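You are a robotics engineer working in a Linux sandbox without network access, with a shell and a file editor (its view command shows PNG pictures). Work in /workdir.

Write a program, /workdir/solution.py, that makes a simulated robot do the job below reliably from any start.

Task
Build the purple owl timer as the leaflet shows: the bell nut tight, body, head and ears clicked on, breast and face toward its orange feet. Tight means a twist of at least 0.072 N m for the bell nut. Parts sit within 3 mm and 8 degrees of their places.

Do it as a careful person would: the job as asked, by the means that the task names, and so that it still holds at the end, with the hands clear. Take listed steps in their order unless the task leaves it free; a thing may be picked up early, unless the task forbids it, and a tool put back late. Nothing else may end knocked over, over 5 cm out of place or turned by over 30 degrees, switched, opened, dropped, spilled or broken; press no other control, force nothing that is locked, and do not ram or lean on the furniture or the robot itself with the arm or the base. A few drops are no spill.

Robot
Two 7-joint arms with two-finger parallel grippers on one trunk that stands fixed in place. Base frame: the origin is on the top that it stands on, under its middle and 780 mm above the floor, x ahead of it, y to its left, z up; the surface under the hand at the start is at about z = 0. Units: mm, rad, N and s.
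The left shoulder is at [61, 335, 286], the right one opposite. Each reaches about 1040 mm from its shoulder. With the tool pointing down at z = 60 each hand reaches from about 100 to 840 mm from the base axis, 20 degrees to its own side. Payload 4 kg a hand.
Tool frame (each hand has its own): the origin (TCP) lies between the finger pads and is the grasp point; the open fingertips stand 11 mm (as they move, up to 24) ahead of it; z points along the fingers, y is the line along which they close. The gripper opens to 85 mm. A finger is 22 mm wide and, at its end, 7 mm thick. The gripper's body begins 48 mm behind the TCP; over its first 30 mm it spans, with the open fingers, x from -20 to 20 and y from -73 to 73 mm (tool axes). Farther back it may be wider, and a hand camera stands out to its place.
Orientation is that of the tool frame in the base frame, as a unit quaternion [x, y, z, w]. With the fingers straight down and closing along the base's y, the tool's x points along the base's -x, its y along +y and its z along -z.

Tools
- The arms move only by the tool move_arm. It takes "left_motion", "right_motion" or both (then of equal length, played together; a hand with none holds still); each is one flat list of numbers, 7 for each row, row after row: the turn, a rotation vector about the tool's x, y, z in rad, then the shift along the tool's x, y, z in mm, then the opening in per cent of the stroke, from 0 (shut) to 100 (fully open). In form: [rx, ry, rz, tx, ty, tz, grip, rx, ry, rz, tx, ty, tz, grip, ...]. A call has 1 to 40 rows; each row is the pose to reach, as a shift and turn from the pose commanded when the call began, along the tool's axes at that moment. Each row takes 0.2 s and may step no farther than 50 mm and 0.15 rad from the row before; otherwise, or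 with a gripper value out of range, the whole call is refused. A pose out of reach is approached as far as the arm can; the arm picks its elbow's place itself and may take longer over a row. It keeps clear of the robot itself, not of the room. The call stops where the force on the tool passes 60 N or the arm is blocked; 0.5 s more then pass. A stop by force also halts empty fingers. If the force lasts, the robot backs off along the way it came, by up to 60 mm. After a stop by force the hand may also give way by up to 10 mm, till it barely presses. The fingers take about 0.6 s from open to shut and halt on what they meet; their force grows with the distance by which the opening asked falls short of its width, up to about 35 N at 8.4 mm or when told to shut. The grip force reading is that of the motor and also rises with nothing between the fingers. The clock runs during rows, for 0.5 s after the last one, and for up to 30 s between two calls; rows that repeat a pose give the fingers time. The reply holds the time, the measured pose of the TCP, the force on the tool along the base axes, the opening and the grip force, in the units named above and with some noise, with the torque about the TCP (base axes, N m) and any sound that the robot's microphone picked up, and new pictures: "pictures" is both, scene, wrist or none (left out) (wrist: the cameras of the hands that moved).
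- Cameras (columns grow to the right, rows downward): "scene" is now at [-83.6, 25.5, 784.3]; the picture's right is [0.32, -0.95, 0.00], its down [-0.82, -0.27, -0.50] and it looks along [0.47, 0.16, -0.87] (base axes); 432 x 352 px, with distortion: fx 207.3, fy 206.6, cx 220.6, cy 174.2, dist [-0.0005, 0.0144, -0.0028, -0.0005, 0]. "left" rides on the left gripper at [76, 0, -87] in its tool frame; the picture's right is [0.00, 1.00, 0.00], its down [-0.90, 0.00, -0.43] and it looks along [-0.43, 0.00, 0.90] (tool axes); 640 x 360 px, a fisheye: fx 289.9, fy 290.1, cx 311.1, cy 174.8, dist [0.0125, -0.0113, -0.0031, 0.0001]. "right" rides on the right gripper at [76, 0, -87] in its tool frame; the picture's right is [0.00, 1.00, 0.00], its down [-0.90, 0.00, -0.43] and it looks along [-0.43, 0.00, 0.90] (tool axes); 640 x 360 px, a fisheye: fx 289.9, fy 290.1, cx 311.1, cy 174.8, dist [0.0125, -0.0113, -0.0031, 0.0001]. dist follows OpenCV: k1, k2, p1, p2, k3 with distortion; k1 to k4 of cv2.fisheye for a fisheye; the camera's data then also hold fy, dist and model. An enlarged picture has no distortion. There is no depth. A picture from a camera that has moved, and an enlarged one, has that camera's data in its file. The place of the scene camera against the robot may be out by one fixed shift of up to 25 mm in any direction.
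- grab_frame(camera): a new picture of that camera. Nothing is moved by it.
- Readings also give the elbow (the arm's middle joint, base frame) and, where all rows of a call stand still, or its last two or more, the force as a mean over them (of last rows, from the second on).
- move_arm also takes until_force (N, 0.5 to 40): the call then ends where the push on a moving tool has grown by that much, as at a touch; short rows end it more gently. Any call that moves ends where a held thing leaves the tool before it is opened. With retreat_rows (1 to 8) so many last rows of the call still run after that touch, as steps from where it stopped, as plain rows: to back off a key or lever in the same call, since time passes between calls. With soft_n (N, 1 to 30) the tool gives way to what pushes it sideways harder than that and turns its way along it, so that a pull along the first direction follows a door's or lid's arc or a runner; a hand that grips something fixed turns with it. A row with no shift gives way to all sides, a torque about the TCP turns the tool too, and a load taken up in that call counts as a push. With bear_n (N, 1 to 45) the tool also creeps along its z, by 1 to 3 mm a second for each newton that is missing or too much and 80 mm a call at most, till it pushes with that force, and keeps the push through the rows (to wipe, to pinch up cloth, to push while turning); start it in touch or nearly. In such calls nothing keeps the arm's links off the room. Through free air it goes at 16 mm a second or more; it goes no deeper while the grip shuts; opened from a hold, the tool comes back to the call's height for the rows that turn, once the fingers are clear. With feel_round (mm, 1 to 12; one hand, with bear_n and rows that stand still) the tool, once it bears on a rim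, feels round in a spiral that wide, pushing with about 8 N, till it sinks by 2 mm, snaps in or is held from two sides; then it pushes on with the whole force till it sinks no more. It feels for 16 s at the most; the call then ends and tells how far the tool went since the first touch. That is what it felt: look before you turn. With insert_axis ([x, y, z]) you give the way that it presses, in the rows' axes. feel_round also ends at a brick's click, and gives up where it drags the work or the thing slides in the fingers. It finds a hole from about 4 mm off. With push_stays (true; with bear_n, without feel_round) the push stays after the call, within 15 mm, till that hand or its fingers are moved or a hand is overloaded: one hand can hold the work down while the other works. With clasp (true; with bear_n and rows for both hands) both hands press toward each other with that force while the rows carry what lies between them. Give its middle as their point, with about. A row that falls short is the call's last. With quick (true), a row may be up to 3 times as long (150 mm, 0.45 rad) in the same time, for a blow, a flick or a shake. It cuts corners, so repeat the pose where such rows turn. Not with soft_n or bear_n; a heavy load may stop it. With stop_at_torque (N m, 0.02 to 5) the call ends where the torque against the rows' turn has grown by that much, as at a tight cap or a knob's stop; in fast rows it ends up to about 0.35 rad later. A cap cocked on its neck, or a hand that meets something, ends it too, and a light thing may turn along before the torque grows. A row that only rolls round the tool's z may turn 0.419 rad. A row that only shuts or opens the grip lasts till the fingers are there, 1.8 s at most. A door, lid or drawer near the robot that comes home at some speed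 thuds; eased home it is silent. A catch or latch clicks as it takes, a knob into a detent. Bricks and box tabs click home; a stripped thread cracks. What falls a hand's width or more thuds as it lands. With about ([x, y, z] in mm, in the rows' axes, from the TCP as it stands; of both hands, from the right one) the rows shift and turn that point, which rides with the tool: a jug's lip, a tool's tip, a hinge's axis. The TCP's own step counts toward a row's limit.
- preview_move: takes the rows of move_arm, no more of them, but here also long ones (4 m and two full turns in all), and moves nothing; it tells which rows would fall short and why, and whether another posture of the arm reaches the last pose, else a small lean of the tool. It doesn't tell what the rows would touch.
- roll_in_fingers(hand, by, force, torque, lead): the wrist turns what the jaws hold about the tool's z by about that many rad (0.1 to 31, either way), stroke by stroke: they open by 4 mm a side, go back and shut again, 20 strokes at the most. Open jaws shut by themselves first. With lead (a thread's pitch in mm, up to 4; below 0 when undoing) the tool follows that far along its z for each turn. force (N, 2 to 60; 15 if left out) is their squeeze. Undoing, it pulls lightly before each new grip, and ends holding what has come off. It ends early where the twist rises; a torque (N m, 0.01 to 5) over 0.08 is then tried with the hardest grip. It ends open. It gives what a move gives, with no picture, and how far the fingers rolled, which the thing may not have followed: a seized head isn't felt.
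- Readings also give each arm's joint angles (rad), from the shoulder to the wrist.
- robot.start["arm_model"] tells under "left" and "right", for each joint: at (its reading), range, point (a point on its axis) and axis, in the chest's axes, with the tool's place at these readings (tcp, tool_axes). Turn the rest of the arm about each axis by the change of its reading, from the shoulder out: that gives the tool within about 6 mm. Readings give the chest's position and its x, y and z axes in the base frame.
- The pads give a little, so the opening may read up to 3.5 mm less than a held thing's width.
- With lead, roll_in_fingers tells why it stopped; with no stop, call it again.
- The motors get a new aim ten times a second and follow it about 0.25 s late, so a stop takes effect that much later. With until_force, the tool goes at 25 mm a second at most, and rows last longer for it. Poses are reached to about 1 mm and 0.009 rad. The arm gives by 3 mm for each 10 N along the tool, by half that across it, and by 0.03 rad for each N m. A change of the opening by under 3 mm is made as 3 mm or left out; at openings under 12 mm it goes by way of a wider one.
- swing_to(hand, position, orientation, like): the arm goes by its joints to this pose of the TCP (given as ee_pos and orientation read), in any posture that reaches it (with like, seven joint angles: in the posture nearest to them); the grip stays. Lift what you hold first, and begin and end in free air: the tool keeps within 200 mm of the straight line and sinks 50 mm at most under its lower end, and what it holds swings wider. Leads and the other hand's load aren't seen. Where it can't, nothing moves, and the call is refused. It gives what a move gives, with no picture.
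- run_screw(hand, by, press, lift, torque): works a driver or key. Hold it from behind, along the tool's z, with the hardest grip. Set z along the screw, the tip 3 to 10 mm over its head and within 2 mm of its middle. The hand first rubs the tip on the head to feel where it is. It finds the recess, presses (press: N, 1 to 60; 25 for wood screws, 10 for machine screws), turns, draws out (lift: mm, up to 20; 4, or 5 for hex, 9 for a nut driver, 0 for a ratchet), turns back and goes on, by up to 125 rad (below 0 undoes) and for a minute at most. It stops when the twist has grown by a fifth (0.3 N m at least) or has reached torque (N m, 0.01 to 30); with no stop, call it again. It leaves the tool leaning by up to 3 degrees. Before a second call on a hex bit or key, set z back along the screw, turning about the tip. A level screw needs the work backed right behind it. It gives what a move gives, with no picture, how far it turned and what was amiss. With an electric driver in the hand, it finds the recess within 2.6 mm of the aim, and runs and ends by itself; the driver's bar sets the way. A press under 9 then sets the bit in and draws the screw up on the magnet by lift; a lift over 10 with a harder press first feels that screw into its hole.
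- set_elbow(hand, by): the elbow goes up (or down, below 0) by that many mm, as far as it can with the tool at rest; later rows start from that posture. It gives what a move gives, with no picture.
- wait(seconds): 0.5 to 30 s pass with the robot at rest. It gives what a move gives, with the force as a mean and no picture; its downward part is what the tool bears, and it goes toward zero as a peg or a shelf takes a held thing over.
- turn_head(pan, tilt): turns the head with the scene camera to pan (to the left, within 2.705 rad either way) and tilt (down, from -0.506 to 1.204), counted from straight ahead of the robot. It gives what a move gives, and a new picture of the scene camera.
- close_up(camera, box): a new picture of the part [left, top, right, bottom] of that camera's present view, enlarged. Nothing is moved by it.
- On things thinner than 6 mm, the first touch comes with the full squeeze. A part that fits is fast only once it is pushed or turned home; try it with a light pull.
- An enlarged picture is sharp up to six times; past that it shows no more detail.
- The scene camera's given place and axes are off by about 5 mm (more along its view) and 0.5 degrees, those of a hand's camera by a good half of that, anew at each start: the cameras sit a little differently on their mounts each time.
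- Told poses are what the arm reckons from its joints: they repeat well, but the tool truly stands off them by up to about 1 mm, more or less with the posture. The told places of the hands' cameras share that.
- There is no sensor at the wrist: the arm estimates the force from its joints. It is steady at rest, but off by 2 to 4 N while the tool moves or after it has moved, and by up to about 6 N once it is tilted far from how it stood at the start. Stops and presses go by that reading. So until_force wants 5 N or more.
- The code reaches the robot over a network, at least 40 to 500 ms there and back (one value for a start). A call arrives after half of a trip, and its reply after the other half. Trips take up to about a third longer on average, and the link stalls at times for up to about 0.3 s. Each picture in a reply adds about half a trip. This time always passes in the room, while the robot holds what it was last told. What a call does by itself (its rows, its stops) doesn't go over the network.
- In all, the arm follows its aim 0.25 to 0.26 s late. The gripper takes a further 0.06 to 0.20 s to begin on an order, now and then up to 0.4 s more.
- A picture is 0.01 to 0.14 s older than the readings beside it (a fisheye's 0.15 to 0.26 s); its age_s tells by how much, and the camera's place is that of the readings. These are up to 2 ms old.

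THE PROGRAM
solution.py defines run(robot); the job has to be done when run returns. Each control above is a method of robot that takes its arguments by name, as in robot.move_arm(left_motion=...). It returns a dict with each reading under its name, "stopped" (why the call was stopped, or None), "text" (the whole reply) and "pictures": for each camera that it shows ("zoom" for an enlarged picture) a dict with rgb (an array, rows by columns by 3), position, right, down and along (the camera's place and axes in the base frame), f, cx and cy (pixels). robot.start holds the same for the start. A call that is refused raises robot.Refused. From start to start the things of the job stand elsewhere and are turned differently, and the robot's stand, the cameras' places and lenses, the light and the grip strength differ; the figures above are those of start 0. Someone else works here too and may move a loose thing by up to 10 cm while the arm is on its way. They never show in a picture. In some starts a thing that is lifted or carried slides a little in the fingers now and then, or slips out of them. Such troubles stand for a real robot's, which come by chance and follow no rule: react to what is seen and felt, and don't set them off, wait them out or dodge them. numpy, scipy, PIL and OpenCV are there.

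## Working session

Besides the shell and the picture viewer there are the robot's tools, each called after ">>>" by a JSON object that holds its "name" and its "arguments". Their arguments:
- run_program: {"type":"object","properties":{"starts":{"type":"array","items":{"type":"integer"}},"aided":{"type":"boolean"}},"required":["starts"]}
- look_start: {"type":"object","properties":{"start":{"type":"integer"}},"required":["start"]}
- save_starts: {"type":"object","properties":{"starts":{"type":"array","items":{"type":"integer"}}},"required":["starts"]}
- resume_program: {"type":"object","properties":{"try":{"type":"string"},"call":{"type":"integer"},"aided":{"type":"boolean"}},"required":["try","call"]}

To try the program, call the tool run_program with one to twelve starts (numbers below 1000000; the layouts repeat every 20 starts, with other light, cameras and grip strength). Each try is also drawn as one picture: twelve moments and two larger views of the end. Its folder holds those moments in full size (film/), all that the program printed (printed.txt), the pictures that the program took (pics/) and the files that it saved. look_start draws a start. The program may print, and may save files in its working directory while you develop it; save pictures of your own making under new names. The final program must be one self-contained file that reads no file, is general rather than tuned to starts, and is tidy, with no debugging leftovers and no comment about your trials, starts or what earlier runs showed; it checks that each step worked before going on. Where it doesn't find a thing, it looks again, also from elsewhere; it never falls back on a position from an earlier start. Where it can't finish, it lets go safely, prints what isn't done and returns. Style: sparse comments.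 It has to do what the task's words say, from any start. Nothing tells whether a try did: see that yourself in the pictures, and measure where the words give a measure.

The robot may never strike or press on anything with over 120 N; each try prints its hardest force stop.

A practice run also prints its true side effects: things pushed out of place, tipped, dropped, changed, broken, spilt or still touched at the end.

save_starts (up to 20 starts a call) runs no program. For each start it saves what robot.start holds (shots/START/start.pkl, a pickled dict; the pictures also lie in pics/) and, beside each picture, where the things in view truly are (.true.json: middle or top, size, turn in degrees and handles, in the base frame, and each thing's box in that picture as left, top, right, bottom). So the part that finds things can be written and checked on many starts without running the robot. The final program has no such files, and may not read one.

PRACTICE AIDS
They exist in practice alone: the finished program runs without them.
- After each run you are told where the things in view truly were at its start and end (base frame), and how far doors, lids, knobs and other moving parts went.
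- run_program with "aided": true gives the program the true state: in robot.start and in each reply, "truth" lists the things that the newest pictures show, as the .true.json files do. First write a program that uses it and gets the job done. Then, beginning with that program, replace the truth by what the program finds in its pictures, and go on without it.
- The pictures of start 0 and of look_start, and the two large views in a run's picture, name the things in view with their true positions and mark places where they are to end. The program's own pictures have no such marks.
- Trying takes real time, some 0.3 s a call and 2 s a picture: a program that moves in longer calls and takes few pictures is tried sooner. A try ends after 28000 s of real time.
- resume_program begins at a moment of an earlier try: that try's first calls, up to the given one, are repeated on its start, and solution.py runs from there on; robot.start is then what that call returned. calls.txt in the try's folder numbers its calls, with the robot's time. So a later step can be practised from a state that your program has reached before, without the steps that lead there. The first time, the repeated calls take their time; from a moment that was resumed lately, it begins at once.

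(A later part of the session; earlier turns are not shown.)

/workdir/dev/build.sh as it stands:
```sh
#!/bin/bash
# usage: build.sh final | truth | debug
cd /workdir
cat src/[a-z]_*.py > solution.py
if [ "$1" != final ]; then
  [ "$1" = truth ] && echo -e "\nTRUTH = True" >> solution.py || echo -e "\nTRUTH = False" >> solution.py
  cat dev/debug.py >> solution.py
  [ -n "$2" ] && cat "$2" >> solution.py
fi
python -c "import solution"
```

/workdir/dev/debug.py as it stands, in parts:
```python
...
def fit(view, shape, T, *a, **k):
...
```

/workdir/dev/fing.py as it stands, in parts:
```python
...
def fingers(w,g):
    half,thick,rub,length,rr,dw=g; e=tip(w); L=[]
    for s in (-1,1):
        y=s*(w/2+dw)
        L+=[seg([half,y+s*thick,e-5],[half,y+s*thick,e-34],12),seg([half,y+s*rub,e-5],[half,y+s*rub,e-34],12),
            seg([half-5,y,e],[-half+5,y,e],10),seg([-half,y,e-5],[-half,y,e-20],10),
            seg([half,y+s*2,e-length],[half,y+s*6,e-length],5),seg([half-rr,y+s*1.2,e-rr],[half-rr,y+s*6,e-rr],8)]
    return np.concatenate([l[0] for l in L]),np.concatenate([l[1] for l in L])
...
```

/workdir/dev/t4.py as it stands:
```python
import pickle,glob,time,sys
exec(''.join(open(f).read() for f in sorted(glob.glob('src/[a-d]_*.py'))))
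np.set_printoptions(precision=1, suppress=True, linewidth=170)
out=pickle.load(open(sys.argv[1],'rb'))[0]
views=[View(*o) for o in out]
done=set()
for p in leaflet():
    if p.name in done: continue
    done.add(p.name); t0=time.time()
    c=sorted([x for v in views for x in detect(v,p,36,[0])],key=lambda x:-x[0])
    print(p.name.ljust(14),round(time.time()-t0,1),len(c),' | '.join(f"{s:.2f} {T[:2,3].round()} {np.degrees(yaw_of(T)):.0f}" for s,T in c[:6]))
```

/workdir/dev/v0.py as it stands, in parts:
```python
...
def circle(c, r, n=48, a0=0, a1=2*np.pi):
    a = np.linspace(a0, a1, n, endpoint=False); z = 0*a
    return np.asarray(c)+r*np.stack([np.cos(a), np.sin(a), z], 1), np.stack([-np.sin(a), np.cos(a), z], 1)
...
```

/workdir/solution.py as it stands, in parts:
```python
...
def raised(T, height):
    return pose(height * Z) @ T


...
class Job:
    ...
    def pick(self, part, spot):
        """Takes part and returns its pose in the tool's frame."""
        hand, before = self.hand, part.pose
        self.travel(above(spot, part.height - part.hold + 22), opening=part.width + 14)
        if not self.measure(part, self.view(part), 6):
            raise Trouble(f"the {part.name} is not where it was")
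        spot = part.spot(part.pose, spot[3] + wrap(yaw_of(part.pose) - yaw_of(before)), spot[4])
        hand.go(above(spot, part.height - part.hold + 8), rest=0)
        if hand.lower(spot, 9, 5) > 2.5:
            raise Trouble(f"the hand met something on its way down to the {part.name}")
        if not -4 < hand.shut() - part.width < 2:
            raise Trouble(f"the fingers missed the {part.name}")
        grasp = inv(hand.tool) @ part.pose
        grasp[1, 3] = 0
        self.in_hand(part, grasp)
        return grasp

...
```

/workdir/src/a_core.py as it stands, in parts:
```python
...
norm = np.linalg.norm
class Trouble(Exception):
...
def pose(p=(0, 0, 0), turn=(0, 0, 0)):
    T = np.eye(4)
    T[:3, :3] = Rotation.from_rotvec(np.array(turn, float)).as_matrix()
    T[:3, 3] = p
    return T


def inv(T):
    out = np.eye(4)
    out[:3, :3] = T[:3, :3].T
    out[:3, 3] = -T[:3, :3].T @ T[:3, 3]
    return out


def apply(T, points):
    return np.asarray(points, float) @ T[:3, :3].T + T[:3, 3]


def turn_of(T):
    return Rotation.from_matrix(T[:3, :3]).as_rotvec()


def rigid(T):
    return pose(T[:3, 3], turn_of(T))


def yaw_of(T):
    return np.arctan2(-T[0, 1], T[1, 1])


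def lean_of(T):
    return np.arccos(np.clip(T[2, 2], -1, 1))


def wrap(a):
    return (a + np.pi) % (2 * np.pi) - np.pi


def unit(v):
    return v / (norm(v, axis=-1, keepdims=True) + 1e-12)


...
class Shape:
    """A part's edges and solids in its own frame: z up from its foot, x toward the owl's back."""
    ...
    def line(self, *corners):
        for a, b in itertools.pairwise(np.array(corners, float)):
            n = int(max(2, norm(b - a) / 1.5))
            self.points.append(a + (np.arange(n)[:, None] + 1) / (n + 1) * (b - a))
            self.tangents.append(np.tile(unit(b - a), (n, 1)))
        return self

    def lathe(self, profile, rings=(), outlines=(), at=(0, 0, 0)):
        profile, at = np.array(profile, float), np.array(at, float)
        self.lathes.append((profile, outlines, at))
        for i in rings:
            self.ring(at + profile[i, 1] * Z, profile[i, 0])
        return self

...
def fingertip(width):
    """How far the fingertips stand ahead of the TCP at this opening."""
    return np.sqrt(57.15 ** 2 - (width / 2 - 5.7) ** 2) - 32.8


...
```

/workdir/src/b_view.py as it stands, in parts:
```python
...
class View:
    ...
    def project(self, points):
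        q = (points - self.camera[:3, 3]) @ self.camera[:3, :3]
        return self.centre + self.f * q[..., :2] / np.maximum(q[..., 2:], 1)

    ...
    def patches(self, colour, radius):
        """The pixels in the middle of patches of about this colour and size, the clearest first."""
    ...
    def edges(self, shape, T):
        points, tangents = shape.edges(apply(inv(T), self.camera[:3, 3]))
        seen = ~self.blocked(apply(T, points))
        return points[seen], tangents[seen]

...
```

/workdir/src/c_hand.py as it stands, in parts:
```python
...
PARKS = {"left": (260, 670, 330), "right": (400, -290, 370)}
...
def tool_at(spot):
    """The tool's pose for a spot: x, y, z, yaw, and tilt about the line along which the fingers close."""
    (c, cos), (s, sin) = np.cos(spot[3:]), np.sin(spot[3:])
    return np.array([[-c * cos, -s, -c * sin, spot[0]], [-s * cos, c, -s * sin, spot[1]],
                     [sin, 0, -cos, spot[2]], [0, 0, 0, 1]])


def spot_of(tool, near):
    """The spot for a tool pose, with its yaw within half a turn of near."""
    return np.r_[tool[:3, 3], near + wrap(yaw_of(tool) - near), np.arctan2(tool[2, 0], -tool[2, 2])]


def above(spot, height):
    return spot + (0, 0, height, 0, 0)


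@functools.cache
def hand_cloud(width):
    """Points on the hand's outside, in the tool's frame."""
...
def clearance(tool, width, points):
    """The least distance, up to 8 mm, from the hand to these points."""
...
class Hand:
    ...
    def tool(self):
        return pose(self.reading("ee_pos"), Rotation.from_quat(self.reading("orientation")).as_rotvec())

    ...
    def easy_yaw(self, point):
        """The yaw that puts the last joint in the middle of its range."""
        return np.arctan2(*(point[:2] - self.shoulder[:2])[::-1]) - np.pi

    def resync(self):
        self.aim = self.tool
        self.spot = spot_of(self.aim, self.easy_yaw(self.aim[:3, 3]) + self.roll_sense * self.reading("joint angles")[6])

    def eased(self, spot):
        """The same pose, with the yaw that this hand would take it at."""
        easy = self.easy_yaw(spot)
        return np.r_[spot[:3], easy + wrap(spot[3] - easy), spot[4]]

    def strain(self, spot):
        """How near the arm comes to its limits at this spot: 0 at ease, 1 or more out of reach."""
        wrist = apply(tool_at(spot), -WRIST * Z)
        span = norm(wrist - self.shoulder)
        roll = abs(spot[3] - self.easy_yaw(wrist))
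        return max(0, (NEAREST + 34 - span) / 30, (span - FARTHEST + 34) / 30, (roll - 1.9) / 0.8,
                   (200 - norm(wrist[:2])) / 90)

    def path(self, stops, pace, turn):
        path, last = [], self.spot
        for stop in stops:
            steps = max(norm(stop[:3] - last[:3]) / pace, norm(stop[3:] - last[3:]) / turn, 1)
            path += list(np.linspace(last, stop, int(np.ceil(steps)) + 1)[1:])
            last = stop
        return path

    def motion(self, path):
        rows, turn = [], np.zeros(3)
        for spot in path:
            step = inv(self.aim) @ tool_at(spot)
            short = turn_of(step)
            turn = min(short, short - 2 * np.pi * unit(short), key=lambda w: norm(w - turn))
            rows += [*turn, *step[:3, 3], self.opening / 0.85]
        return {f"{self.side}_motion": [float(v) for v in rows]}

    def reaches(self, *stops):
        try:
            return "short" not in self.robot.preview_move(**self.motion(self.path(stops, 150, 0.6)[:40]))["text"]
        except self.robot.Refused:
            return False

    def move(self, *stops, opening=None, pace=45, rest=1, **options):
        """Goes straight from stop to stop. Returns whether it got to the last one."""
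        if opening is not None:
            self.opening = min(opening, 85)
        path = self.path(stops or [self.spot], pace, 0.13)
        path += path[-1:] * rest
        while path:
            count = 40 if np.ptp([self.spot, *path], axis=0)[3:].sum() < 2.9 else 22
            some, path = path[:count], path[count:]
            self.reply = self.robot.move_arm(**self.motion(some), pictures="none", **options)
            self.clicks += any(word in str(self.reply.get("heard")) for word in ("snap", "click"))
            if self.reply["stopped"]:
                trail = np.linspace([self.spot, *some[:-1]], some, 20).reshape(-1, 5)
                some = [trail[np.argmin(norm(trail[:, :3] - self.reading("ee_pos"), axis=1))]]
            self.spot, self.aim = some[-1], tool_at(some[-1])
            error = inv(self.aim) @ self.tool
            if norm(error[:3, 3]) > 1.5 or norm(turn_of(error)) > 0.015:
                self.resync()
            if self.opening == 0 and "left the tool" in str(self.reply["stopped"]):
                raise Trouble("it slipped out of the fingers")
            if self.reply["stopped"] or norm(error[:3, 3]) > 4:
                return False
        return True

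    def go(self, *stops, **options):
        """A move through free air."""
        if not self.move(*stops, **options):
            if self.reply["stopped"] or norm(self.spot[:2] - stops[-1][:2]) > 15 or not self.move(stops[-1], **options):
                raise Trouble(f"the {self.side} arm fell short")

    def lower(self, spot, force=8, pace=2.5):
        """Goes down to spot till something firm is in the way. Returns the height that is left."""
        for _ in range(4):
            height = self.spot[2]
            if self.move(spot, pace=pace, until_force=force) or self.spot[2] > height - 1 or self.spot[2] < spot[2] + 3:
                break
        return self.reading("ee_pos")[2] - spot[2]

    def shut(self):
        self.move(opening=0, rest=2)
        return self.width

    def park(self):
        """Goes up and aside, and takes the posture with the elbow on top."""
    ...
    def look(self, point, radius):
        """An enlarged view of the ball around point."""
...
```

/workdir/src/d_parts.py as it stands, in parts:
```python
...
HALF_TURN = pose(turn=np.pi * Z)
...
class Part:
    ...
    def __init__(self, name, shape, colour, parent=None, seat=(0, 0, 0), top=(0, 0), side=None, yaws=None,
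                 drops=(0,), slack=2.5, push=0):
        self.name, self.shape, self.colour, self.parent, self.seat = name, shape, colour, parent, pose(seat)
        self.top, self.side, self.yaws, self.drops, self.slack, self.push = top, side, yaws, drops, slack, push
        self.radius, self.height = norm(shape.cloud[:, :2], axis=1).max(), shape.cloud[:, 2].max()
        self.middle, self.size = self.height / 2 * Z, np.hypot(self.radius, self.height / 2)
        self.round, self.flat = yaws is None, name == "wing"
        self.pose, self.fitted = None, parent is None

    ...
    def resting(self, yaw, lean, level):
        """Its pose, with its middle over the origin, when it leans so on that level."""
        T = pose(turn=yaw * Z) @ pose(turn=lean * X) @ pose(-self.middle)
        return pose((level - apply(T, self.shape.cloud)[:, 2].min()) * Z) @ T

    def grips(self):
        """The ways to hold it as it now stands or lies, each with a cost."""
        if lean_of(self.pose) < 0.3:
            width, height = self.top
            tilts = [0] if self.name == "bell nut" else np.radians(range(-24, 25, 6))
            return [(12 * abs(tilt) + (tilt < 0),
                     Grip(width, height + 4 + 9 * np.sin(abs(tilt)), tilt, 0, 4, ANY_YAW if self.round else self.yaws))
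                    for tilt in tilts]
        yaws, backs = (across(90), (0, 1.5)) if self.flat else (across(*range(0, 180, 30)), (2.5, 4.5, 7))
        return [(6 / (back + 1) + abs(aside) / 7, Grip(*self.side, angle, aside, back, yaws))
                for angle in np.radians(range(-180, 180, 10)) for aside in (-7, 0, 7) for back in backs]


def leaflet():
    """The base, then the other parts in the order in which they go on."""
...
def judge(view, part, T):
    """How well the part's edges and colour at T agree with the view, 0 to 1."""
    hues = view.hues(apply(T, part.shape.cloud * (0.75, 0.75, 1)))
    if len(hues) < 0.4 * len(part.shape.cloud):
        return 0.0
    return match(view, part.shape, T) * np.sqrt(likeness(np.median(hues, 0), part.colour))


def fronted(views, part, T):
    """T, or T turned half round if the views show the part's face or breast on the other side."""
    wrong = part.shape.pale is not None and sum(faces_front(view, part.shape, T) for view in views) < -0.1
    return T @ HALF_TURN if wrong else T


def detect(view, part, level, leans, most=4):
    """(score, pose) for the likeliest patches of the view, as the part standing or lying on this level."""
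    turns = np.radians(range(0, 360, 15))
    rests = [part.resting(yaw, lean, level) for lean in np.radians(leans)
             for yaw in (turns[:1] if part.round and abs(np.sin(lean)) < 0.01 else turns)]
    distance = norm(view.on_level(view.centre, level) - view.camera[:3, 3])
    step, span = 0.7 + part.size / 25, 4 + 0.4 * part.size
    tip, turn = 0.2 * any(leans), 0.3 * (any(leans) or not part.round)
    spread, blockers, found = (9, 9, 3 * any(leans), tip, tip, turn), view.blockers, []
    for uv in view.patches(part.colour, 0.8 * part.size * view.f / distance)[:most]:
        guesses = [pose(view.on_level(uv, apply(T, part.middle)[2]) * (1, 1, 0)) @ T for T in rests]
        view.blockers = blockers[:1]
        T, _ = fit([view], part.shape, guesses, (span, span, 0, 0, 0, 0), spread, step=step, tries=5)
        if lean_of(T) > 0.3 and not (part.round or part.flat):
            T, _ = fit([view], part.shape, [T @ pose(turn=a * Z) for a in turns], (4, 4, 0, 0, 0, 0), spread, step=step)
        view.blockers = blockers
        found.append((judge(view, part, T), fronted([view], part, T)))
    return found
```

View /tmp/m.png

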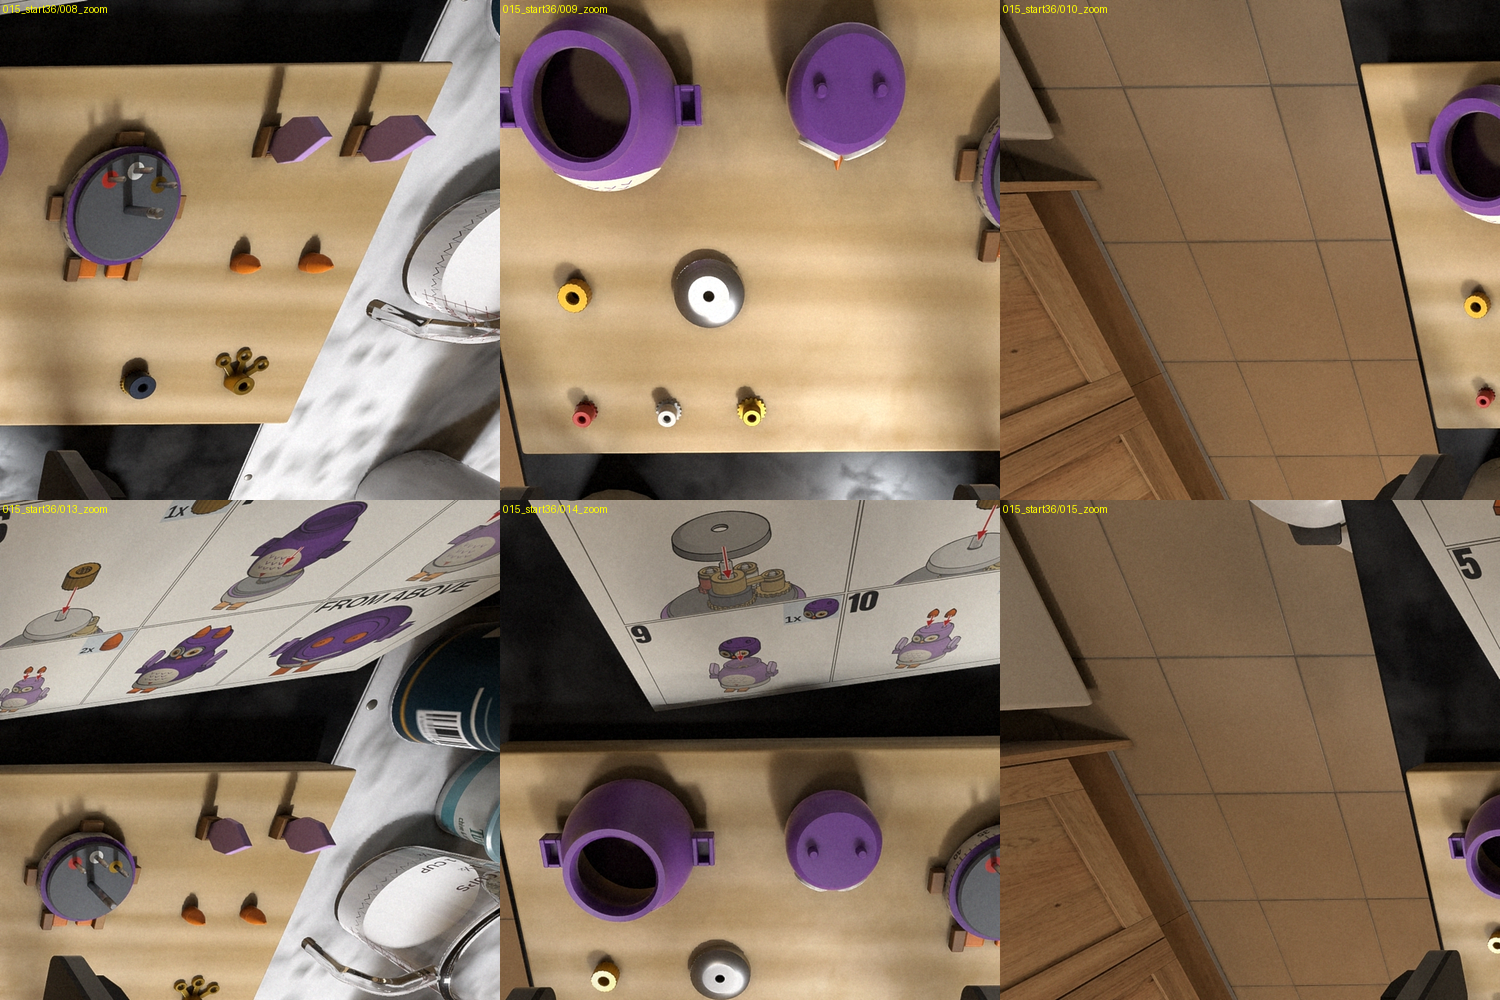

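```bash
cd /workdir; cat > src/e_bench.py <<'E'


# ---------------------------------------------------------------- the board, and ways over it

STEEPEST = np.radians(61)


class Plan(NamedTuple):
    cost: float
    hand: Hand
    grip: Grip
    index: int
    pick: np.ndarray
    put: np.ndarray
    drop: float


class Bench:
    """What is known of the board and the things on it. The field is the part of it that the kit spans."""

    def __init__(self):
        self.parts = leaflet()
        self.base = self.parts[0]
        self.fixtures = np.zeros((0, 3))
        self.board, self.field = 0.0, np.zeros((2, 2))

    def others(self, part):
        return [p for p in self.parts if p is not part and p.pose is not None]

    def obstacles(self, but):
        return np.concatenate([self.fixtures, *[p.cloud for p in self.others(but)]])

    def add_fixtures(self):
        """Notes the jig round the base and the wings' holders."""
        jig = Shape().lathe([(40, 10), (56, 10), (56, 0)])
        holder = Shape().line(*[(x, y, 12) for y in (-7, 0, 7) for x in (-11, 11)])
        self.fixtures = np.concatenate([apply(self.base.pose, jig.cloud),
                                        *[apply(p.pose, holder.cloud) for p in self.others(None) if p.flat]])

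    def taken(self, part, T):
        """Whether part at T would lie where another part is."""
        middle = apply(T, part.middle)
        return any(norm(apply(p.pose, p.middle)[:2] - middle[:2]) < (9 if p.fitted else 0.8 * p.radius)
                   for p in self.others(part) if part.name == p.name or not p.fitted)

    def outside(self, points):
        return norm(points[..., :2] - np.clip(points[..., :2], *self.field), axis=-1)

    def overhang(self, points):
        """How far these points would have to rise to be safe from whatever may stand round the field."""
        unseen = np.minimum(20 * np.sqrt(np.maximum(self.outside(points) - 30, 0)), 240)
        return (self.board + unseen - points[:, 2]).max()

    def free_places(self, part):
        """The three barest places in the field."""
        points = self.obstacles(part)[::3, :2]
        grid = np.array(list(itertools.product(*[np.arange(a, b + 1, 10) for a, b in self.field.T])))
        room = np.array([min(norm(points - p, axis=1).min(), part.radius + 45) for p in grid])
        room -= 0.12 * norm(grid - self.field.mean(0), axis=1)
        for _ in range(3):
            best = grid[np.argmax(room)]
            room[norm(grid - best, axis=1) < 60] = -np.inf
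            yield np.r_[best, self.board]

    def route(self, start, end, opening, part=None, grasp=None):
        """The stops of a low way between two spots that passes over everything; part is in the hand."""
        corner = np.minimum(start[:2], end[:2]) - 600
        heights = np.full((600, 600), self.board + (0 if part else 62))
        points = self.obstacles(part)
        np.maximum.at(heights, tuple(np.clip((points[:, :2] - corner) / 4, 0, 599).astype(int).T), points[:, 2])
        heights = ndimage.maximum_filter(heights, 5)
        cloud = hand_cloud(round(opening))
        if part:
            cloud = np.vstack([cloud, apply(grasp, part.shape.cloud)])

        def need(spot):
            q = apply(tool_at(spot), cloud)
            rise = (heights[tuple(((q[:, :2] - corner) / 4).astype(int).T)] - q[:, 2]).max() + 9
            return spot[2] + (rise if part else max(rise, self.overhang(q)))

        def through(via):
            way = np.array([start, *path(start, [via, end], 16, 0.16)])
            needs = np.array([need(spot) for spot in way])
            needs = np.maximum([max(start[2], needs[0]), *needs[:-1]], [*needs[1:], max(end[2], needs[-1])]).clip(needs)
            way[:, 2] = np.minimum(np.maximum.accumulate(needs), np.maximum.accumulate(needs[::-1])[::-1])
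            return way

        side = np.r_[np.cross(Z, unit((end - start)[:3] * (1, 1, 0))), 0, 0]
        vias = [(start + end) / 2 + d * side for d in ((0, 45, -45, 90, -90, 130, -130) if part else (0,))]
        ways = [through(via) for via in vias[:1] + [via for via in vias[1:] if self.outside(via) == 0]]
        way = min(ways, key=lambda w: (w[1:, 2] - self.board) @ norm(np.diff(w[:, :2], axis=0), axis=1))
        bends = norm(np.diff(way, 2, axis=0), axis=1) > 0.01
        return [way[0], *way[1:-1][bends], way[-1], end]

    def options(self, part, T, grip, opening, drops):
        """For each of the grip's spots with part at T: a cost, the spot, and how far it was raised."""
        own, points = apply(T, part.shape.cloud), self.obstacles(part)
        points = points[(norm(points[:, :2] - T[:2, 3], axis=1) < 200) & (points[:, 2] > own[:, 2].min() - 3)]
        for spot in grip.spots(T):
            outer = apply(tool_at(spot), hand_cloud(round(grip.width)))
            if abs(spot[4]) > STEEPEST or outer[:, 2].min() < own[:, 2].min() - 0.5:
                yield np.inf, spot, 0
                continue
            cost, drop = min((8 / (clearance(tool_at(above(spot, drop)), opening, points) + 0.01) + 0.2 * drop, drop)
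                             for drop in drops)
            exposed = max(self.overhang(outer), 0) * (0.02 + 0.15 * (abs(spot[4]) > 0.45))
            yield cost - 0.2 * drops[0] + exposed + 2 * spot[4] ** 2, above(spot, drop), drop

    def plans(self, part, target, drops, hands, busy):
        """The ways to bring part to target, the best first."""
        plans, upright = [], lean_of(part.pose) < 0.3 and lean_of(target) < 0.3
        for cost, grip in part.grips(target):
            picks = list(self.options(part, part.pose, grip, grip.width + 12, (0,)))
            best = min(picks, key=lambda option: option[0])
            if best[0] > 14 or not upright and clearance(tool_at(best[1]), grip.width + 4, part.cloud) == 0:
                continue
            puts = list(self.options(part, target, grip, grip.width + 5, drops))
            for hand in hands:
                (a, starts), (b, ends) = (hand.weigh(options) for options in (picks, puts))
                turn = abs(ends[:, 3] - starts[:, 3:4])
                total = (a + 0.2 * abs(starts[:, 3] - hand.spot[3]))[:, None] + b + 0.3 * turn + (turn > 0.06)
                if upright and not part.round:
                    total[~np.eye(len(a), dtype=bool)] = np.inf
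                plans += [Plan(cost + total[i, j] + (hand is not busy), hand, grip, i, starts[i], ends[j], puts[j][2])
                          for i, j in zip(*np.nonzero(total < 20))]
        return sorted(plans, key=lambda plan: plan.cost)
E
python - <<'E'
import re
p='/workdir/src/c_hand.py'
s=open(p).read()
old=s[s.index("    def path(self, stops, pace, turn):"):s.index("    def motion(self, path):")]
s=s.replace(old,'''    def weigh(self, options):
        """The costs of these options with this arm's strain added, and their spots as it would take them."""
        spots = np.array([self.eased(spot) for _, spot, _ in options])
        strains = np.array([max(self.strain(spot), self.strain(above(spot, 60))) for spot in spots])
        return np.where(strains < 1, 4 * strains, np.inf) + [cost for cost, _, _ in options], spots

''')
s=s.replace('''@functools.cache
def hand_cloud''','''def path(last, stops, pace, turn):
    spots = []
    for stop in stops:
        steps = max(norm(stop[:3] - last[:3]) / pace, norm(stop[3:] - last[3:]) / turn, 1)
        spots += list(np.linspace(last, stop, int(np.ceil(steps)) + 1)[1:])
        last = stop
    return spots


@functools.cache
def hand_cloud''')
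s=s.replace("def motion(self, path):","def motion(self, spots):").replace("for spot in path:","for spot in spots:")
s=s.replace("self.path(stops, 150, 0.6)[:40]","path(self.spot, stops, 150, 0.6)[:40]")
s=s.replace('''        path = self.path(stops or [self.spot], pace, 0.13)
        path += path[-1:] * rest
        while path:
            count = 40 if np.ptp([self.spot, *path], axis=0)[3:].sum() < 2.9 else 22
            some, path = path[:count], path[count:]
''','''        spots = path(self.spot, stops or [self.spot], pace, 0.13)
        spots += spots[-1:] * rest
        while spots:
            count = 40 if np.ptp([self.spot, *spots], axis=0)[3:].sum() < 2.9 else 22
            some, spots = spots[:count], spots[count:]
''')
open(p,'w').write(s)
p='/workdir/src/d_parts.py'
s=open(p).read()
s=s.replace('''    def grips(self):
        """The ways to hold it as it now stands or lies, each with a cost."""
        if lean_of(self.pose) < 0.3:''','''    def grips(self, target):
        """The ways to hold it on its way to target, each with a cost."""
        if lean_of(self.pose) < 0.3 and lean_of(target) < 0.3:''')
s=s.replace("self.pose, self.fitted = None, parent is None","self.pose, self.fitted = None, parent is None")
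open(p,'w').write(s)
E
cat > src/f_job.py <<'E'


# ---------------------------------------------------------------- finding things

TILES = [(x, y) for x in (230, 400) for y in ((430, 260, 90, -80) if x < 300 else (-80, 90, 260, 430))]
FAR_TILES = [(570, 430), (570, 260), (570, 90), (570, -80), (570, -250), (400, -250), (230, -250),
             (400, -420), (230, -420), (230, 600), (400, 600)]
LEANS = (0, 90, 110, 180)


class Finder(Bench):
    def __init__(self, robot):
        super().__init__()
        self.robot, self.hands = robot, [Hand(robot, side) for side in ("left", "right")]
        self.hand = self.held = self.grasp = None

    def travel(self, end, opening=None):
        hand = self.hand
        stops = self.route(hand.spot, end, max(hand.width, opening or 0), self.held, self.grasp)
        hand.go(*stops, opening=opening, pace=22 if self.held else 45)

    def use(self, hand):
        """Parks the other arm and makes this one the working hand."""
        for other in self.hands:
            if other is not hand and self.hand in (None, other):
                other.park()
        if self.hand is None:
            hand.park()
        self.hand = hand

    def calibrate(self):
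        for offset in ((-40, 0), (-40, 80), (-40, -70), (-10, 130), (-70, 40)):
            spot = self.hand.eased(np.r_[apply(self.base.pose, (*offset, 105)), yaw_of(self.base.pose) + np.pi, 0])
            if not self.hand.calibrated and self.hand.reaches(*self.route(self.hand.spot, spot, 85)):
                self.travel(spot, 60)
                self.hand.calibrate()

    def hover(self, point, height, turn=0.0, close=False):
        """Brings a hand over point, or as near to there as one gets."""
        for share in (0, 0.25, 0.5, 0.75):
            for hand in sorted(self.hands, key=lambda h: h is not self.hand):
                place = point + share * (np.array(PARKS[hand.side]) - point) * (1, 1, 0) + height * Z
                spot = np.r_[place, hand.easy_yaw(place) + turn, 0]
                if hand.strain(spot) < 0.6:
                    self.use(hand)
                    if close:
                        self.calibrate()
                    if hand.reaches(*self.route(hand.spot, spot, 85)):
                        return self.travel(spot, 85)
        raise Trouble("no hand gets near enough to look")

    def tile(self, place):
        point = np.r_[place, self.board]
        self.hover(point, max(self.board, 30) + 245 - self.board)
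        return self.hand.look(point, 130)

    def view(self, part, margin):
        """A close view of part, with the parts near it as things that may hide it."""
        view = self.hand.look(apply(part.pose, part.middle), part.size + margin)
        view.blockers += [(p.shape, p.pose) for p in self.others(part) if norm(p.pose[:2, 3] - part.pose[:2, 3]) < 110]
        return view

    def survey(self):
        for hand in self.hands:
            hand.park()
        self.hand, self.field = self.hands[0], np.array([(-900, -900), (900, 900)])
        views, base = [], self.base
        for places in (TILES, FAR_TILES):
            views += [self.tile(place) for place in places]
            seen = [found for view in views for level in (0, 30, 60) for found in detect(view, base, level, [0])]
            for score, base.pose in sorted(seen, key=lambda s: -s[0])[:3]:
                self.board, self.field = base.pose[2, 3], base.pose[:2, 3] + [(-150,), (100,)]
                if score > 0.25 and self.inspect(base, [0]):
                    self.board = base.pose[2, 3]
                    return self.take_stock(views)
        raise Trouble("the base is nowhere to be seen")

    def take_stock(self, views):
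        """Places the parts, the large ones first, since a small one may be mistaken for a piece of them."""
        seen = {}
        for part in sorted(self.parts[1:], key=lambda p: -p.size):
            if part.name not in seen:
                seen[part.name] = [found for view in views for found in detect(view, part, self.board, [0])]
            free = [(score, T) for score, T in seen[part.name] if score > 0.3 and not self.taken(part, T)
                    and norm(T[:2, 3] - self.base.pose[:2, 3]) > self.base.radius]
            if free:
                part.pose = max(free, key=lambda s: s[0])[1]
        places = np.array([p.pose[:2, 3] for p in self.others(None)])
        self.field = np.array([places.min(0), places.max(0)])
        self.add_fixtures()

    def inspect(self, part, leans):
        """Takes part's pose from two close views. Returns whether it is there."""
        middle, views = apply(part.pose, part.middle), []
        top = max(p.cloud[:, 2].max() for p in [part, *self.others(part)] if norm(p.pose[:2, 3] - middle[:2]) < 110)
        for turn in (-0.7, 0.7):
            self.hover(middle, max(top + 40, self.board + 90) - middle[2], turn, close=True)
            views.append(self.view(part, 22))
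        level, best = part.cloud[:, 2].min(), (0.3, None)
        for lean in leans:
            for _, T in detect(views[0], part, level, [lean], most=3):
                ray = unit(apply(T, part.middle) - views[0].camera[:3, 3])
                tip = 0.1 * (part is not self.base)
                T, _ = fit(views[::-1], part.shape, [pose(d * ray) @ T for d in np.arange(-50, 50, 2)], (2, 2, 0, 0, 0, 0),
                           (9, 9, 9, tip, tip, 0.2 * (lean > 0 or not part.round)), step=1)
                best = max(best, (np.mean([judge(view, part, T) for view in views]), T), key=lambda b: b[0])
        if best[1] is None or self.taken(part, best[1]):
            return False
        part.pose = T = fronted(views, part, best[1])
        if lean_of(T) < 0.15:
            foot = self.board if abs(T[2, 3] - self.board) < 2 and part is not self.base else T[2, 3]
            part.pose = pose((*T[:2, 3], foot), yaw_of(T) * Z)
        return True

    def find(self, part):
        """Looks for a part that was moved or fell, beginning where it last was."""
        last = self.base.pose[:2, 3] if part.pose is None else part.pose[:2, 3]
        for place in [last, *sorted(TILES, key=lambda p: norm(p - last)), *FAR_TILES]:
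            part.pose = None
            view = self.tile(place)
            view.blockers += [(p.shape, p.pose) for p in self.others(part)]
            seen = [found for leans in (LEANS[:1], LEANS[1:]) for found in detect(view, part, self.board, leans)]
            seen = [(score, T) for score, T in seen if score > 0.25 and not self.taken(part, T)]
            for _, part.pose in sorted(seen, key=lambda s: -s[0])[:2]:
                if self.inspect(part, LEANS):
                    return
        part.pose = None
        raise Trouble(f"the {part.name} is nowhere to be seen")

    def measure(self, part, shift):
        """Takes part's place from a close view, if it is there. What is fitted to it goes along."""
        view, turn = self.view(part, shift + 6), 0.12 * (not part.round or lean_of(part.pose) > 0.3)
        seen, _ = fit([view], part.shape, [part.pose], (shift, shift, 0, 0, 0, turn), (9, 9, 0, 0, 0, 3 * turn),
                      step=1 if part.radius > 20 else 0.6)
        if judge(view, part, seen) < 0.3:
            return False
        if part.fitted:
            change = seen @ inv(part.pose)
            for p in self.parts:
                p.pose = rigid(change @ p.pose) if p.fitted else p.pose
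        else:
            part.pose = fronted([view], part, seen)
        return True
E
cat > src/g_job.py <<'E'


# ---------------------------------------------------------------- the job

class Job(Finder):
    def plan(self, part, target, drops=(0,)):
        """The best way to bring part to target that an arm can follow, or None. Its hand becomes the working one."""
        plans = self.plans(part, target, drops, self.hands, self.hand)
        for hand in dict.fromkeys(plan.hand for plan in plans):
            self.use(hand)
            self.calibrate()
            failed = []
            for plan in (plan for plan in plans if plan.hand is hand):
                angles = np.r_[plan.pick[3], plan.put[3], 3 * plan.pick[4]]
                if len(failed) < 25 and all(norm(angles - other) > 0.3 for other in failed):
                    carry = self.route(plan.pick, plan.put, plan.grip.width, part, inv(tool_at(plan.pick)) @ part.pose)
                    if hand.reaches(*self.route(hand.spot, plan.pick, 85), *carry):
                        return plan
                    failed.append(angles)
        return None

    def rise(self, part):
        """How far the hand has to go up to be clear of part."""
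        return part.cloud[:, 2].max() - apply(self.hand.tool, hand_cloud(round(self.hand.width)))[:, 2].min()

    def pick(self, part, plan):
        """Takes part. Returns False if it turns out to face another way than the plan supposed."""
        hand, grip = self.hand, plan.grip
        rise = part.cloud[:, 2].max() - apply(tool_at(plan.pick), hand_cloud(round(grip.width)))[:, 2].min()
        self.travel(above(plan.pick, rise + 22), grip.width + 14)
        if not self.measure(part, 12):
            raise Trouble(f"the {part.name} is not where it was")
        spot = list(grip.spots(part.pose))[plan.index]
        spot[3] = plan.pick[3] + wrap(spot[3] - plan.pick[3])
        if abs(spot[3] - plan.pick[3]) > 0.5:
            return False
        hand.go(above(spot, rise + 8), rest=0)
        if hand.lower(spot, 9, 5) > 2.5:
            raise Trouble(f"the hand met something on its way down to the {part.name}")
        if not -4.5 < hand.shut() - grip.width < 3:
            raise Trouble(f"the fingers missed the {part.name}")
        self.held, self.grasp = part, inv(hand.tool) @ part.pose
        self.grasp[1, 3] -= apply(self.grasp, grip.height * Z)[1]
        self.last_seen = self.in_hand(self.grasp)[0]
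        return True

    def in_hand(self, guess):
        """The held part's pose in the tool's frame, and how much better than guess it matches the picture."""
        part = self.held
        part.pose = self.hand.tool @ self.grasp
        view = self.view(part, 8)
        pinch = view.tool @ pose((fingertip(view.width) - 4) * Z)
        turn = 0.1 * (not part.round and not part.flat)
        same = fit([view], part.shape, [view.tool @ guess], np.zeros(6), (0.3, 0.3, 0.3, 0, 0, turn / 5), frame=pinch)[1]
        seen, score = fit([view], part.shape, [view.tool @ guess], (4, 0, 5, 0, 0.15, 0), (3, 0.4, 3, 0, 0.1, turn),
                          frame=pinch, step=1 if part.radius > 27 else 0.6)
        return inv(view.tool) @ seen, score - same

    def follow_slide(self):
        """Corrects the grasp if the held part has slid in the fingers."""
        seen, gain = self.in_hand(self.last_seen)
        if gain > 0.1:
            self.grasp, self.last_seen = rigid(seen @ inv(self.last_seen) @ self.grasp), seen
        return gain > 0.1

    def let_go(self, spare=5):
        hand, part = self.hand, self.held
        part.pose, self.held = hand.tool @ self.grasp, None
        hand.move(opening=max(hand.width + spare + 1, 13), rest=2)
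        hand.move(above(hand.spot, self.rise(part) + 4), pace=8, rest=0)

    def set_down(self, spot):
        self.travel(above(spot, 14))
        self.hand.lower(above(spot, -2), 6)
        self.let_go(20)

    def rearrange(self, part):
        """Stands part up in a bare place, or else lays it there so that it can be stood up next."""
        rests = [pose(turn=yaw_of(self.base.pose) * Z), part.resting(0, np.pi / 2, 0)]
        for rest, place in itertools.product(rests, self.free_places(part)):
            plan = self.plan(part, pose(place) @ rest)
            if plan:
                if self.pick(part, plan):
                    self.set_down(plan.put)
                    if not self.inspect(part, LEANS):
                        raise Trouble(f"the {part.name} did not stay where it was put")
                return
        raise Trouble(f"no hand can take the {part.name}")

    def aim(self, target, yaw):
        """The spot that has the held part at target; a round part is held at this yaw."""
        spot = spot_of(target @ inv(self.grasp), yaw)
        if self.held.round:
            spot[3] = yaw
        spot[:3] = 0
        spot[:3] = target[:3, 3] - apply(tool_at(spot), self.grasp[:3, 3])
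        return spot

    def insert(self, part, plan):
        """Brings the held part down onto its seat, or as near to it as the plan lets it go. Returns that spot."""
        hand, points = self.hand, self.obstacles(part)
        if part.flat and abs(wrap(yaw_of(part.place @ inv(self.grasp)) - plan.put[3])) > np.pi / 2:
            self.grasp, self.last_seen = self.grasp @ HALF_TURN, self.last_seen @ HALF_TURN
        entry = points[norm(points[:, :2] - part.place[:2, 3], axis=1) < part.radius + 3, 2].max() - part.place[2, 3]
        yaw, tilt = plan.put[3:]
        ahead = np.clip(30 + part.radius / 3 - 100 * tilt, -30, 60) * np.array([np.cos(yaw), np.sin(yaw), 0, 0, 0])
        self.travel(above(plan.put, entry - plan.drop + 20) + ahead)
        part.pose = hand.tool @ self.grasp
        self.measure(part.parent, 3)
        self.travel(above(self.aim(part.place, yaw), entry + 8))
        for dx, dy in ((0, 0), (0, 0), (1.3, 0), (-1.3, 0), (0, 1.3), (0, -1.3), (2.6, 0), (-2.6, 0)):
            self.follow_slide()
            spot = self.aim(pose(turn=(0, 0, 0), p=apply(pose(turn=yaw * Z), (dx, dy, 0))) @ part.place, yaw)
            hand.go(above(spot, hand.spot[2] - spot[2]), pace=5)
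            left = hand.lower(above(spot, plan.drop - 2)) + plan.drop - 2
            if left < part.slack:
                return spot
            hand.go(above(hand.spot, 8), pace=5)
        raise Trouble(f"the {part.name} does not go on")

    def click(self, part, spot, clicks):
        hand = self.hand
        for force in (part.push, 40):
            if hand.clicks == clicks:
                hand.move(above(spot, -16), pace=1.5, until_force=force)
                hand.move(above(hand.spot, min(5, spot[2] - hand.spot[2])))
        if hand.clicks == clicks:
            raise Trouble(f"the {part.name} does not click")

    def screw(self, part, spot):
        hand, tight = self.hand, False
        for _ in range(8):
            if hand.width > part.top[0] + 3:
                hand.opening = hand.width
                hand.go(np.r_[spot[:2], spot[2] + 2.5, hand.spot[3:]], pace=3)
            by, torque = (0.6, 0.14) if tight else (16, 0.1)
            hand.reply = self.robot.roll_in_fingers(hand=hand.side, by=by, lead=1.0, torque=torque, force=25)
            hand.resync()
            stopped = "twist" in str(hand.reply["stopped"])
            if tight and stopped:
                return
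            tight = stopped
        raise Trouble(f"the {part.name} does not come tight")

    def sits(self, part):
        """Whether a close view shows part on its seat."""
        part.pose = part.place
        self.measure(part.parent, 3)
        part.pose = part.place
        view = self.view(part, 14)
        seen, score = fit([view], part.shape, [part.pose], (1, 1, 12, 0, 0, 0),
                          (0.7, 0.7, 9, 0.01, 0.01, 0.05 * (not part.round)))
        return score > 0.25 and norm(seen[:3, 3] - part.place[:3, 3]) < 2.6

    def assemble(self, part):
        plan = self.plan(part, part.place, part.drops) if lean_of(part.pose) < 0.3 or part.flat else None
        if plan is None:
            return self.rearrange(part)
        if not self.pick(part, plan):
            return
        clicks = self.hand.clicks
        spot = self.insert(part, plan)
        if part.push:
            self.click(part, spot, clicks)
        if part.name == "bell nut":
            self.screw(part, spot)
        self.let_go()
        self.travel(above(self.hand.spot, 22), 70)
        if not (self.sits(part) or part.push or part.name == "bell nut"):
            raise Trouble(f"the {part.name} is not on its seat")
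        part.fitted = True

    def free_hand(self):
        """Sets down what the hand still holds, opens it and lifts it."""
        hand, part = self.hand, self.held
        if part:
            part.pose = hand.tool @ self.grasp
            try:
                if hand.opening == 0 and hand.width > 3:
                    self.set_down(self.aim(pose(next(self.free_places(part)), yaw_of(part.pose) * Z), hand.spot[3]))
            except Trouble:
                part.pose = hand.tool @ self.grasp
        self.held = None
        hand.move(opening=max(hand.width + 6, 20), rest=2)
        hand.move(above(hand.spot, max(0, self.board + 170 - hand.spot[2])), pace=20, rest=0)

    def build(self):
        self.survey()
        for part in self.parts[1:]:
            lost = part.pose is None
            for _ in range(12):
                if lost:
                    self.find(part)
                    error = inv(part.place) @ part.pose
                    if norm(error[:3, 3]) < 2 and lean_of(error) < 0.1 and not part.push and part.name != "bell nut":
                        part.pose, part.fitted = part.place, True
                try:
                    lost = False
                    if not part.fitted:
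                        self.assemble(part)
                except Trouble as trouble:
                    print(f"{trouble}; trying again")
                    self.free_hand()
                    lost = True
                if part.fitted:
                    break
            else:
                raise Trouble(f"the {part.name} could not be fitted")


def run(robot):
    job = Job(robot)
    try:
        job.build()
    except (Trouble, robot.Refused) as trouble:
        print("Stopped:", trouble)
        job.free_hand()
    job.hand.park()
    missing = [part.name for part in job.parts if not part.fitted]
    print("Not fitted: " + ", ".join(missing) if missing else "The owl timer is built.")
E
git mv 2>/dev/null; mv src/f_job.py src/f_find.py; python - <<'E'
p='/workdir/src/d_parts.py'
s=open(p).read()
s=s.replace("def detect(view, part, level, leans, most=4):","def detect(view, part, level, leans, most=None):")
s=s.replace("    for uv in view.patches(part.colour, 0.8 * part.size * view.f / distance)[:most]:","    for uv in view.patches(part.colour, 0.8 * part.size * view.f / distance)[:most or (20 if len(rests) == 1 else 4)]:")
open(p,'w').write(s)
E
python dev/t4.py runs/015_start36/survey.pkl
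```

```text
base           12.2 24 0.62 [344.  61.] 1 | 0.60 [342.  59.] 1 | 0.26 [ 490. -159.] -30 | 0.18 [133. 302.] 164 | 0.16 [489. -71.] 44 | 0.13 [388. 309.] -88
white gear     3.3 120 0.61 [189. 278.] -0 | 0.32 [553. 310.] -0 | 0.29 [553. 311.] -0 | 0.29 [358.  37.] -0 | 0.28 [202.   9.] -0 | 0.27 [353.  36.] -0
red gear       3.4 95 0.59 [189. 334.] -0 | 0.59 [189. 334.] -0 | 0.32 [362.  72.] -0 | 0.26 [356.  71.] -0 | 0.21 [304. -97.] -0 | 0.21 [356.  70.] -0
gold gear      3.5 120 0.55 [189. 222.] -0 | 0.46 [271. 328.] -0 | 0.36 [272. 330.] -0 | 0.35 [270. 328.] -0 | 0.35 [203. -75.] -0 | 0.29 [221. -85.] -0
spring barrel  4.0 120 0.58 [202.   8.] -0 | 0.54 [272. 247.] -0 | 0.39 [270. 248.] -0 | 0.36 [274. 247.] -0 | 0.25 [360. 321.] -0 | 0.24 [360.  45.] -0
bridge         9.2 24 0.43 [203. -78.] 1 | 0.38 [200. -79.] 0 | 0.38 [270. 329.] -89 | 0.15 [270. 329.] 46 | 0.14 [268. 328.] 62 | 0.14 [208. 226.] 151
bell           7.8 120 0.60 [272. 248.] -0 | 0.51 [269. 246.] -0 | 0.29 [200.   6.] -0 | 0.23 [335.  67.] -0 | 0.22 [270. 329.] -0 | 0.22 [359.  54.] -0
bell nut       5.6 120 0.68 [270. 329.] -0 | 0.66 [271. 329.] -0 | 0.53 [202. -79.] -0 | 0.38 [268. 329.] -0 | 0.33 [191. 221.] -0 | 0.29 [268. 328.] -0
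body           11.5 22 0.63 [370. 298.] 0 | 0.60 [373. 300.] 1 | 0.60 [372. 299.] 0 | 0.29 [384. 178.] -93 | 0.26 [377. 179.] -91 | 0.16 [358.  87.] -90
wing           5.3 24 0.64 [385. -94.] -179 | 0.61 [385. -34.] -1 | 0.59 [384. -96.] 176 | 0.38 [568. -30.] 14 | 0.32 [347. 301.] 94 | 0.29 [509.  24.] -5
head           13.1 22 0.53 [377. 175.] 0 | 0.40 [379. 175.] -106 | 0.40 [379. 175.] -106 | 0.34 [369. 288.] 35 | 0.32 [373. 303.] -78 | 0.29 [376. 312.] 162
ear            1.6 52 0.48 [ 302. -101.] -0 | 0.48 [301. -48.] -0 | 0.47 [304. -99.] -0 | 0.46 [304. -46.] -0 | 0.26 [299.  73.] -0 | 0.25 [192. 332.] -0
```

```bash
cd /workdir; cat > dev/debug.py <<'E'


# ---- development only
import pickle, time, sys, traceback
np.set_printoptions(precision=2, suppress=True, linewidth=200)
_fit, _n, _truth, _calls = fit, [0], [[]], [0]
NAMES = {"base": "timer base", "bridge": "gear bridge", "bell": "timer bell", "body": "owl body", "head": "owl head", "wing": "owl wing", "ear": "ear tuft"}


def show(T):
    return "None" if T is None else f"{T[:3, 3].round(1)} yaw {np.degrees(yaw_of(T)):.1f} lean {np.degrees(lean_of(T)):.1f}"


def truth(part):
    ts = [t for t in _truth[0] if t["name"] == NAMES.get(part.name, part.name)]
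    if not ts or part.pose is None:
        return ""
    t = min(ts, key=lambda t: norm(np.array(t["centre"]) - apply(part.pose, part.middle)))
    return f"TRUE c {t['centre']} foot {t['foot_top_z'][0]} yaw {t['yaw'] + 90:.0f} tilt {t['tilt']}"


def overlay(view, shape, poses, text):
    img = np.ascontiguousarray(view.rgb[:, :, ::-1])
    for P, c in zip(poses, ((0, 0, 255), (0, 255, 0))):
        if P is not None:
            for u, v in view.project(apply(P, view.edges(shape, P)[0])):
                cv2.circle(img, (int(round(u * 4)), int(round(v * 4))), 4, c, -1, cv2.LINE_AA, 2)
    _n[0] += 1
    cv2.putText(img, text, (5, 630), 0, 0.8, (255, 255, 255), 2)
    cv2.imwrite(f"fit{_n[0]:03d}.jpg", img)
    return _n[0]


def fit(views, shape, guesses, span, *a, **k):
    found, score = _fit(views, shape, guesses, span, *a, **k)
    who = sys._getframe(1).f_code.co_name
    if who != "detect" and np.any(span):
        n = overlay(views[0], shape, (guesses[0] if len(guesses) == 1 else None, found), f"{who} {score:.2f}")
        print(f"      fit{n:03d} {who} {score:.2f} {show(found)}" + (f" moved {(found - guesses[0])[:3, 3].round(1)}" if len(guesses) == 1 else ""))
    return found, score


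class Spy:
    def __init__(self, robot):
        self.r, self.start, self.Refused = robot, robot.start, robot.Refused

    def __getattr__(self, name):
        def call(**k):
            _calls[0] += 1
            n = _calls[0]
            r = getattr(self.r, name)(**k)
            if r.get("truth"):
                _truth[0] = r["truth"]
            if name == "close_up":
                pickle.dump(({a: b for a, b in r["pictures"]["zoom"].items() if a != "rgb"}, r.get("truth")), open(f"cam{n:03d}.pkl", "wb"))
            elif name == "preview_move":
                if "short" in r["text"]:
                    print("   ", n, r["text"][:160].replace("\n", " "))
            else:
                side = "left" if "left_motion" in k or k.get("hand") == "left" else "right"
                extra = {a: b for a, b in r.items() if not a.startswith(("left", "right", "chest", "head", "stopped in")) and a not in ("pictures", "truth", "text", "t") and b}
                print("   ", n, name, f"t={r.get('t')}", side[0], r.get(side + "_ee_pos"), "F", r.get(side + "_ft_force"), "w", r.get(side + "_width"), extra or "")
            return r
        return call


def logged(cls, name, after):
    inner = getattr(cls, name)

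    def outer(self, *a, **k):
        t0 = time.process_time()
        out = inner(self, *a, **k)
        print(f"[{_calls[0]}] {name}", after(self, out, *a), f"({time.process_time() - t0:.1f}s)")
        return out
    setattr(cls, name, outer)


logged(Job, "plan", lambda s, p, part, *a: f"{part.name} " + ("NONE" if p is None else f"{p.cost:.1f} {p.hand.side} {p.pick} {p.put} {p.drop} {p.grip[:5]}"))
logged(Job, "measure", lambda s, ok, part, *a: f"{part.name} {ok} {show(part.pose)} {truth(part)}")
logged(Job, "inspect", lambda s, ok, part, *a: f"{part.name} {ok} {show(part.pose)} {truth(part)}")
logged(Job, "find", lambda s, ok, part: f"{part.name} {show(part.pose)} {truth(part)}")
logged(Job, "sits", lambda s, ok, part: f"{part.name} {ok} {truth(part)}")
logged(Job, "in_hand", lambda s, o, g: f"{s.held.name} gain {o[1]:.2f} off {(s.hand.tool @ o[0] - s.hand.tool @ s.grasp)[:3, 3].round(1)} thinks {show(s.held.pose)} {truth(s.held)}")
logged(Job, "insert", lambda s, spot, part, plan: f"{part.name} left {(s.hand.tool[:3, 3] - spot[:3]).round(1)}")
logged(Job, "take_stock", lambda s, o, v: "\n" + "\n".join(f"      {p.name} {show(p.pose)}" for p in s.parts))
logged(Hand, "calibrate", lambda s, o: f"{s.side} {s.calibrated} {(inv(s.told) @ s.mount)[:3, 3]} {np.degrees(turn_of(inv(s.told) @ s.mount))}")
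_run = run


def run(robot):
    _run(Spy(robot))
    print("cpu", time.process_time())
E
dev/build.sh debug && echo ok
```

```text
ok
```

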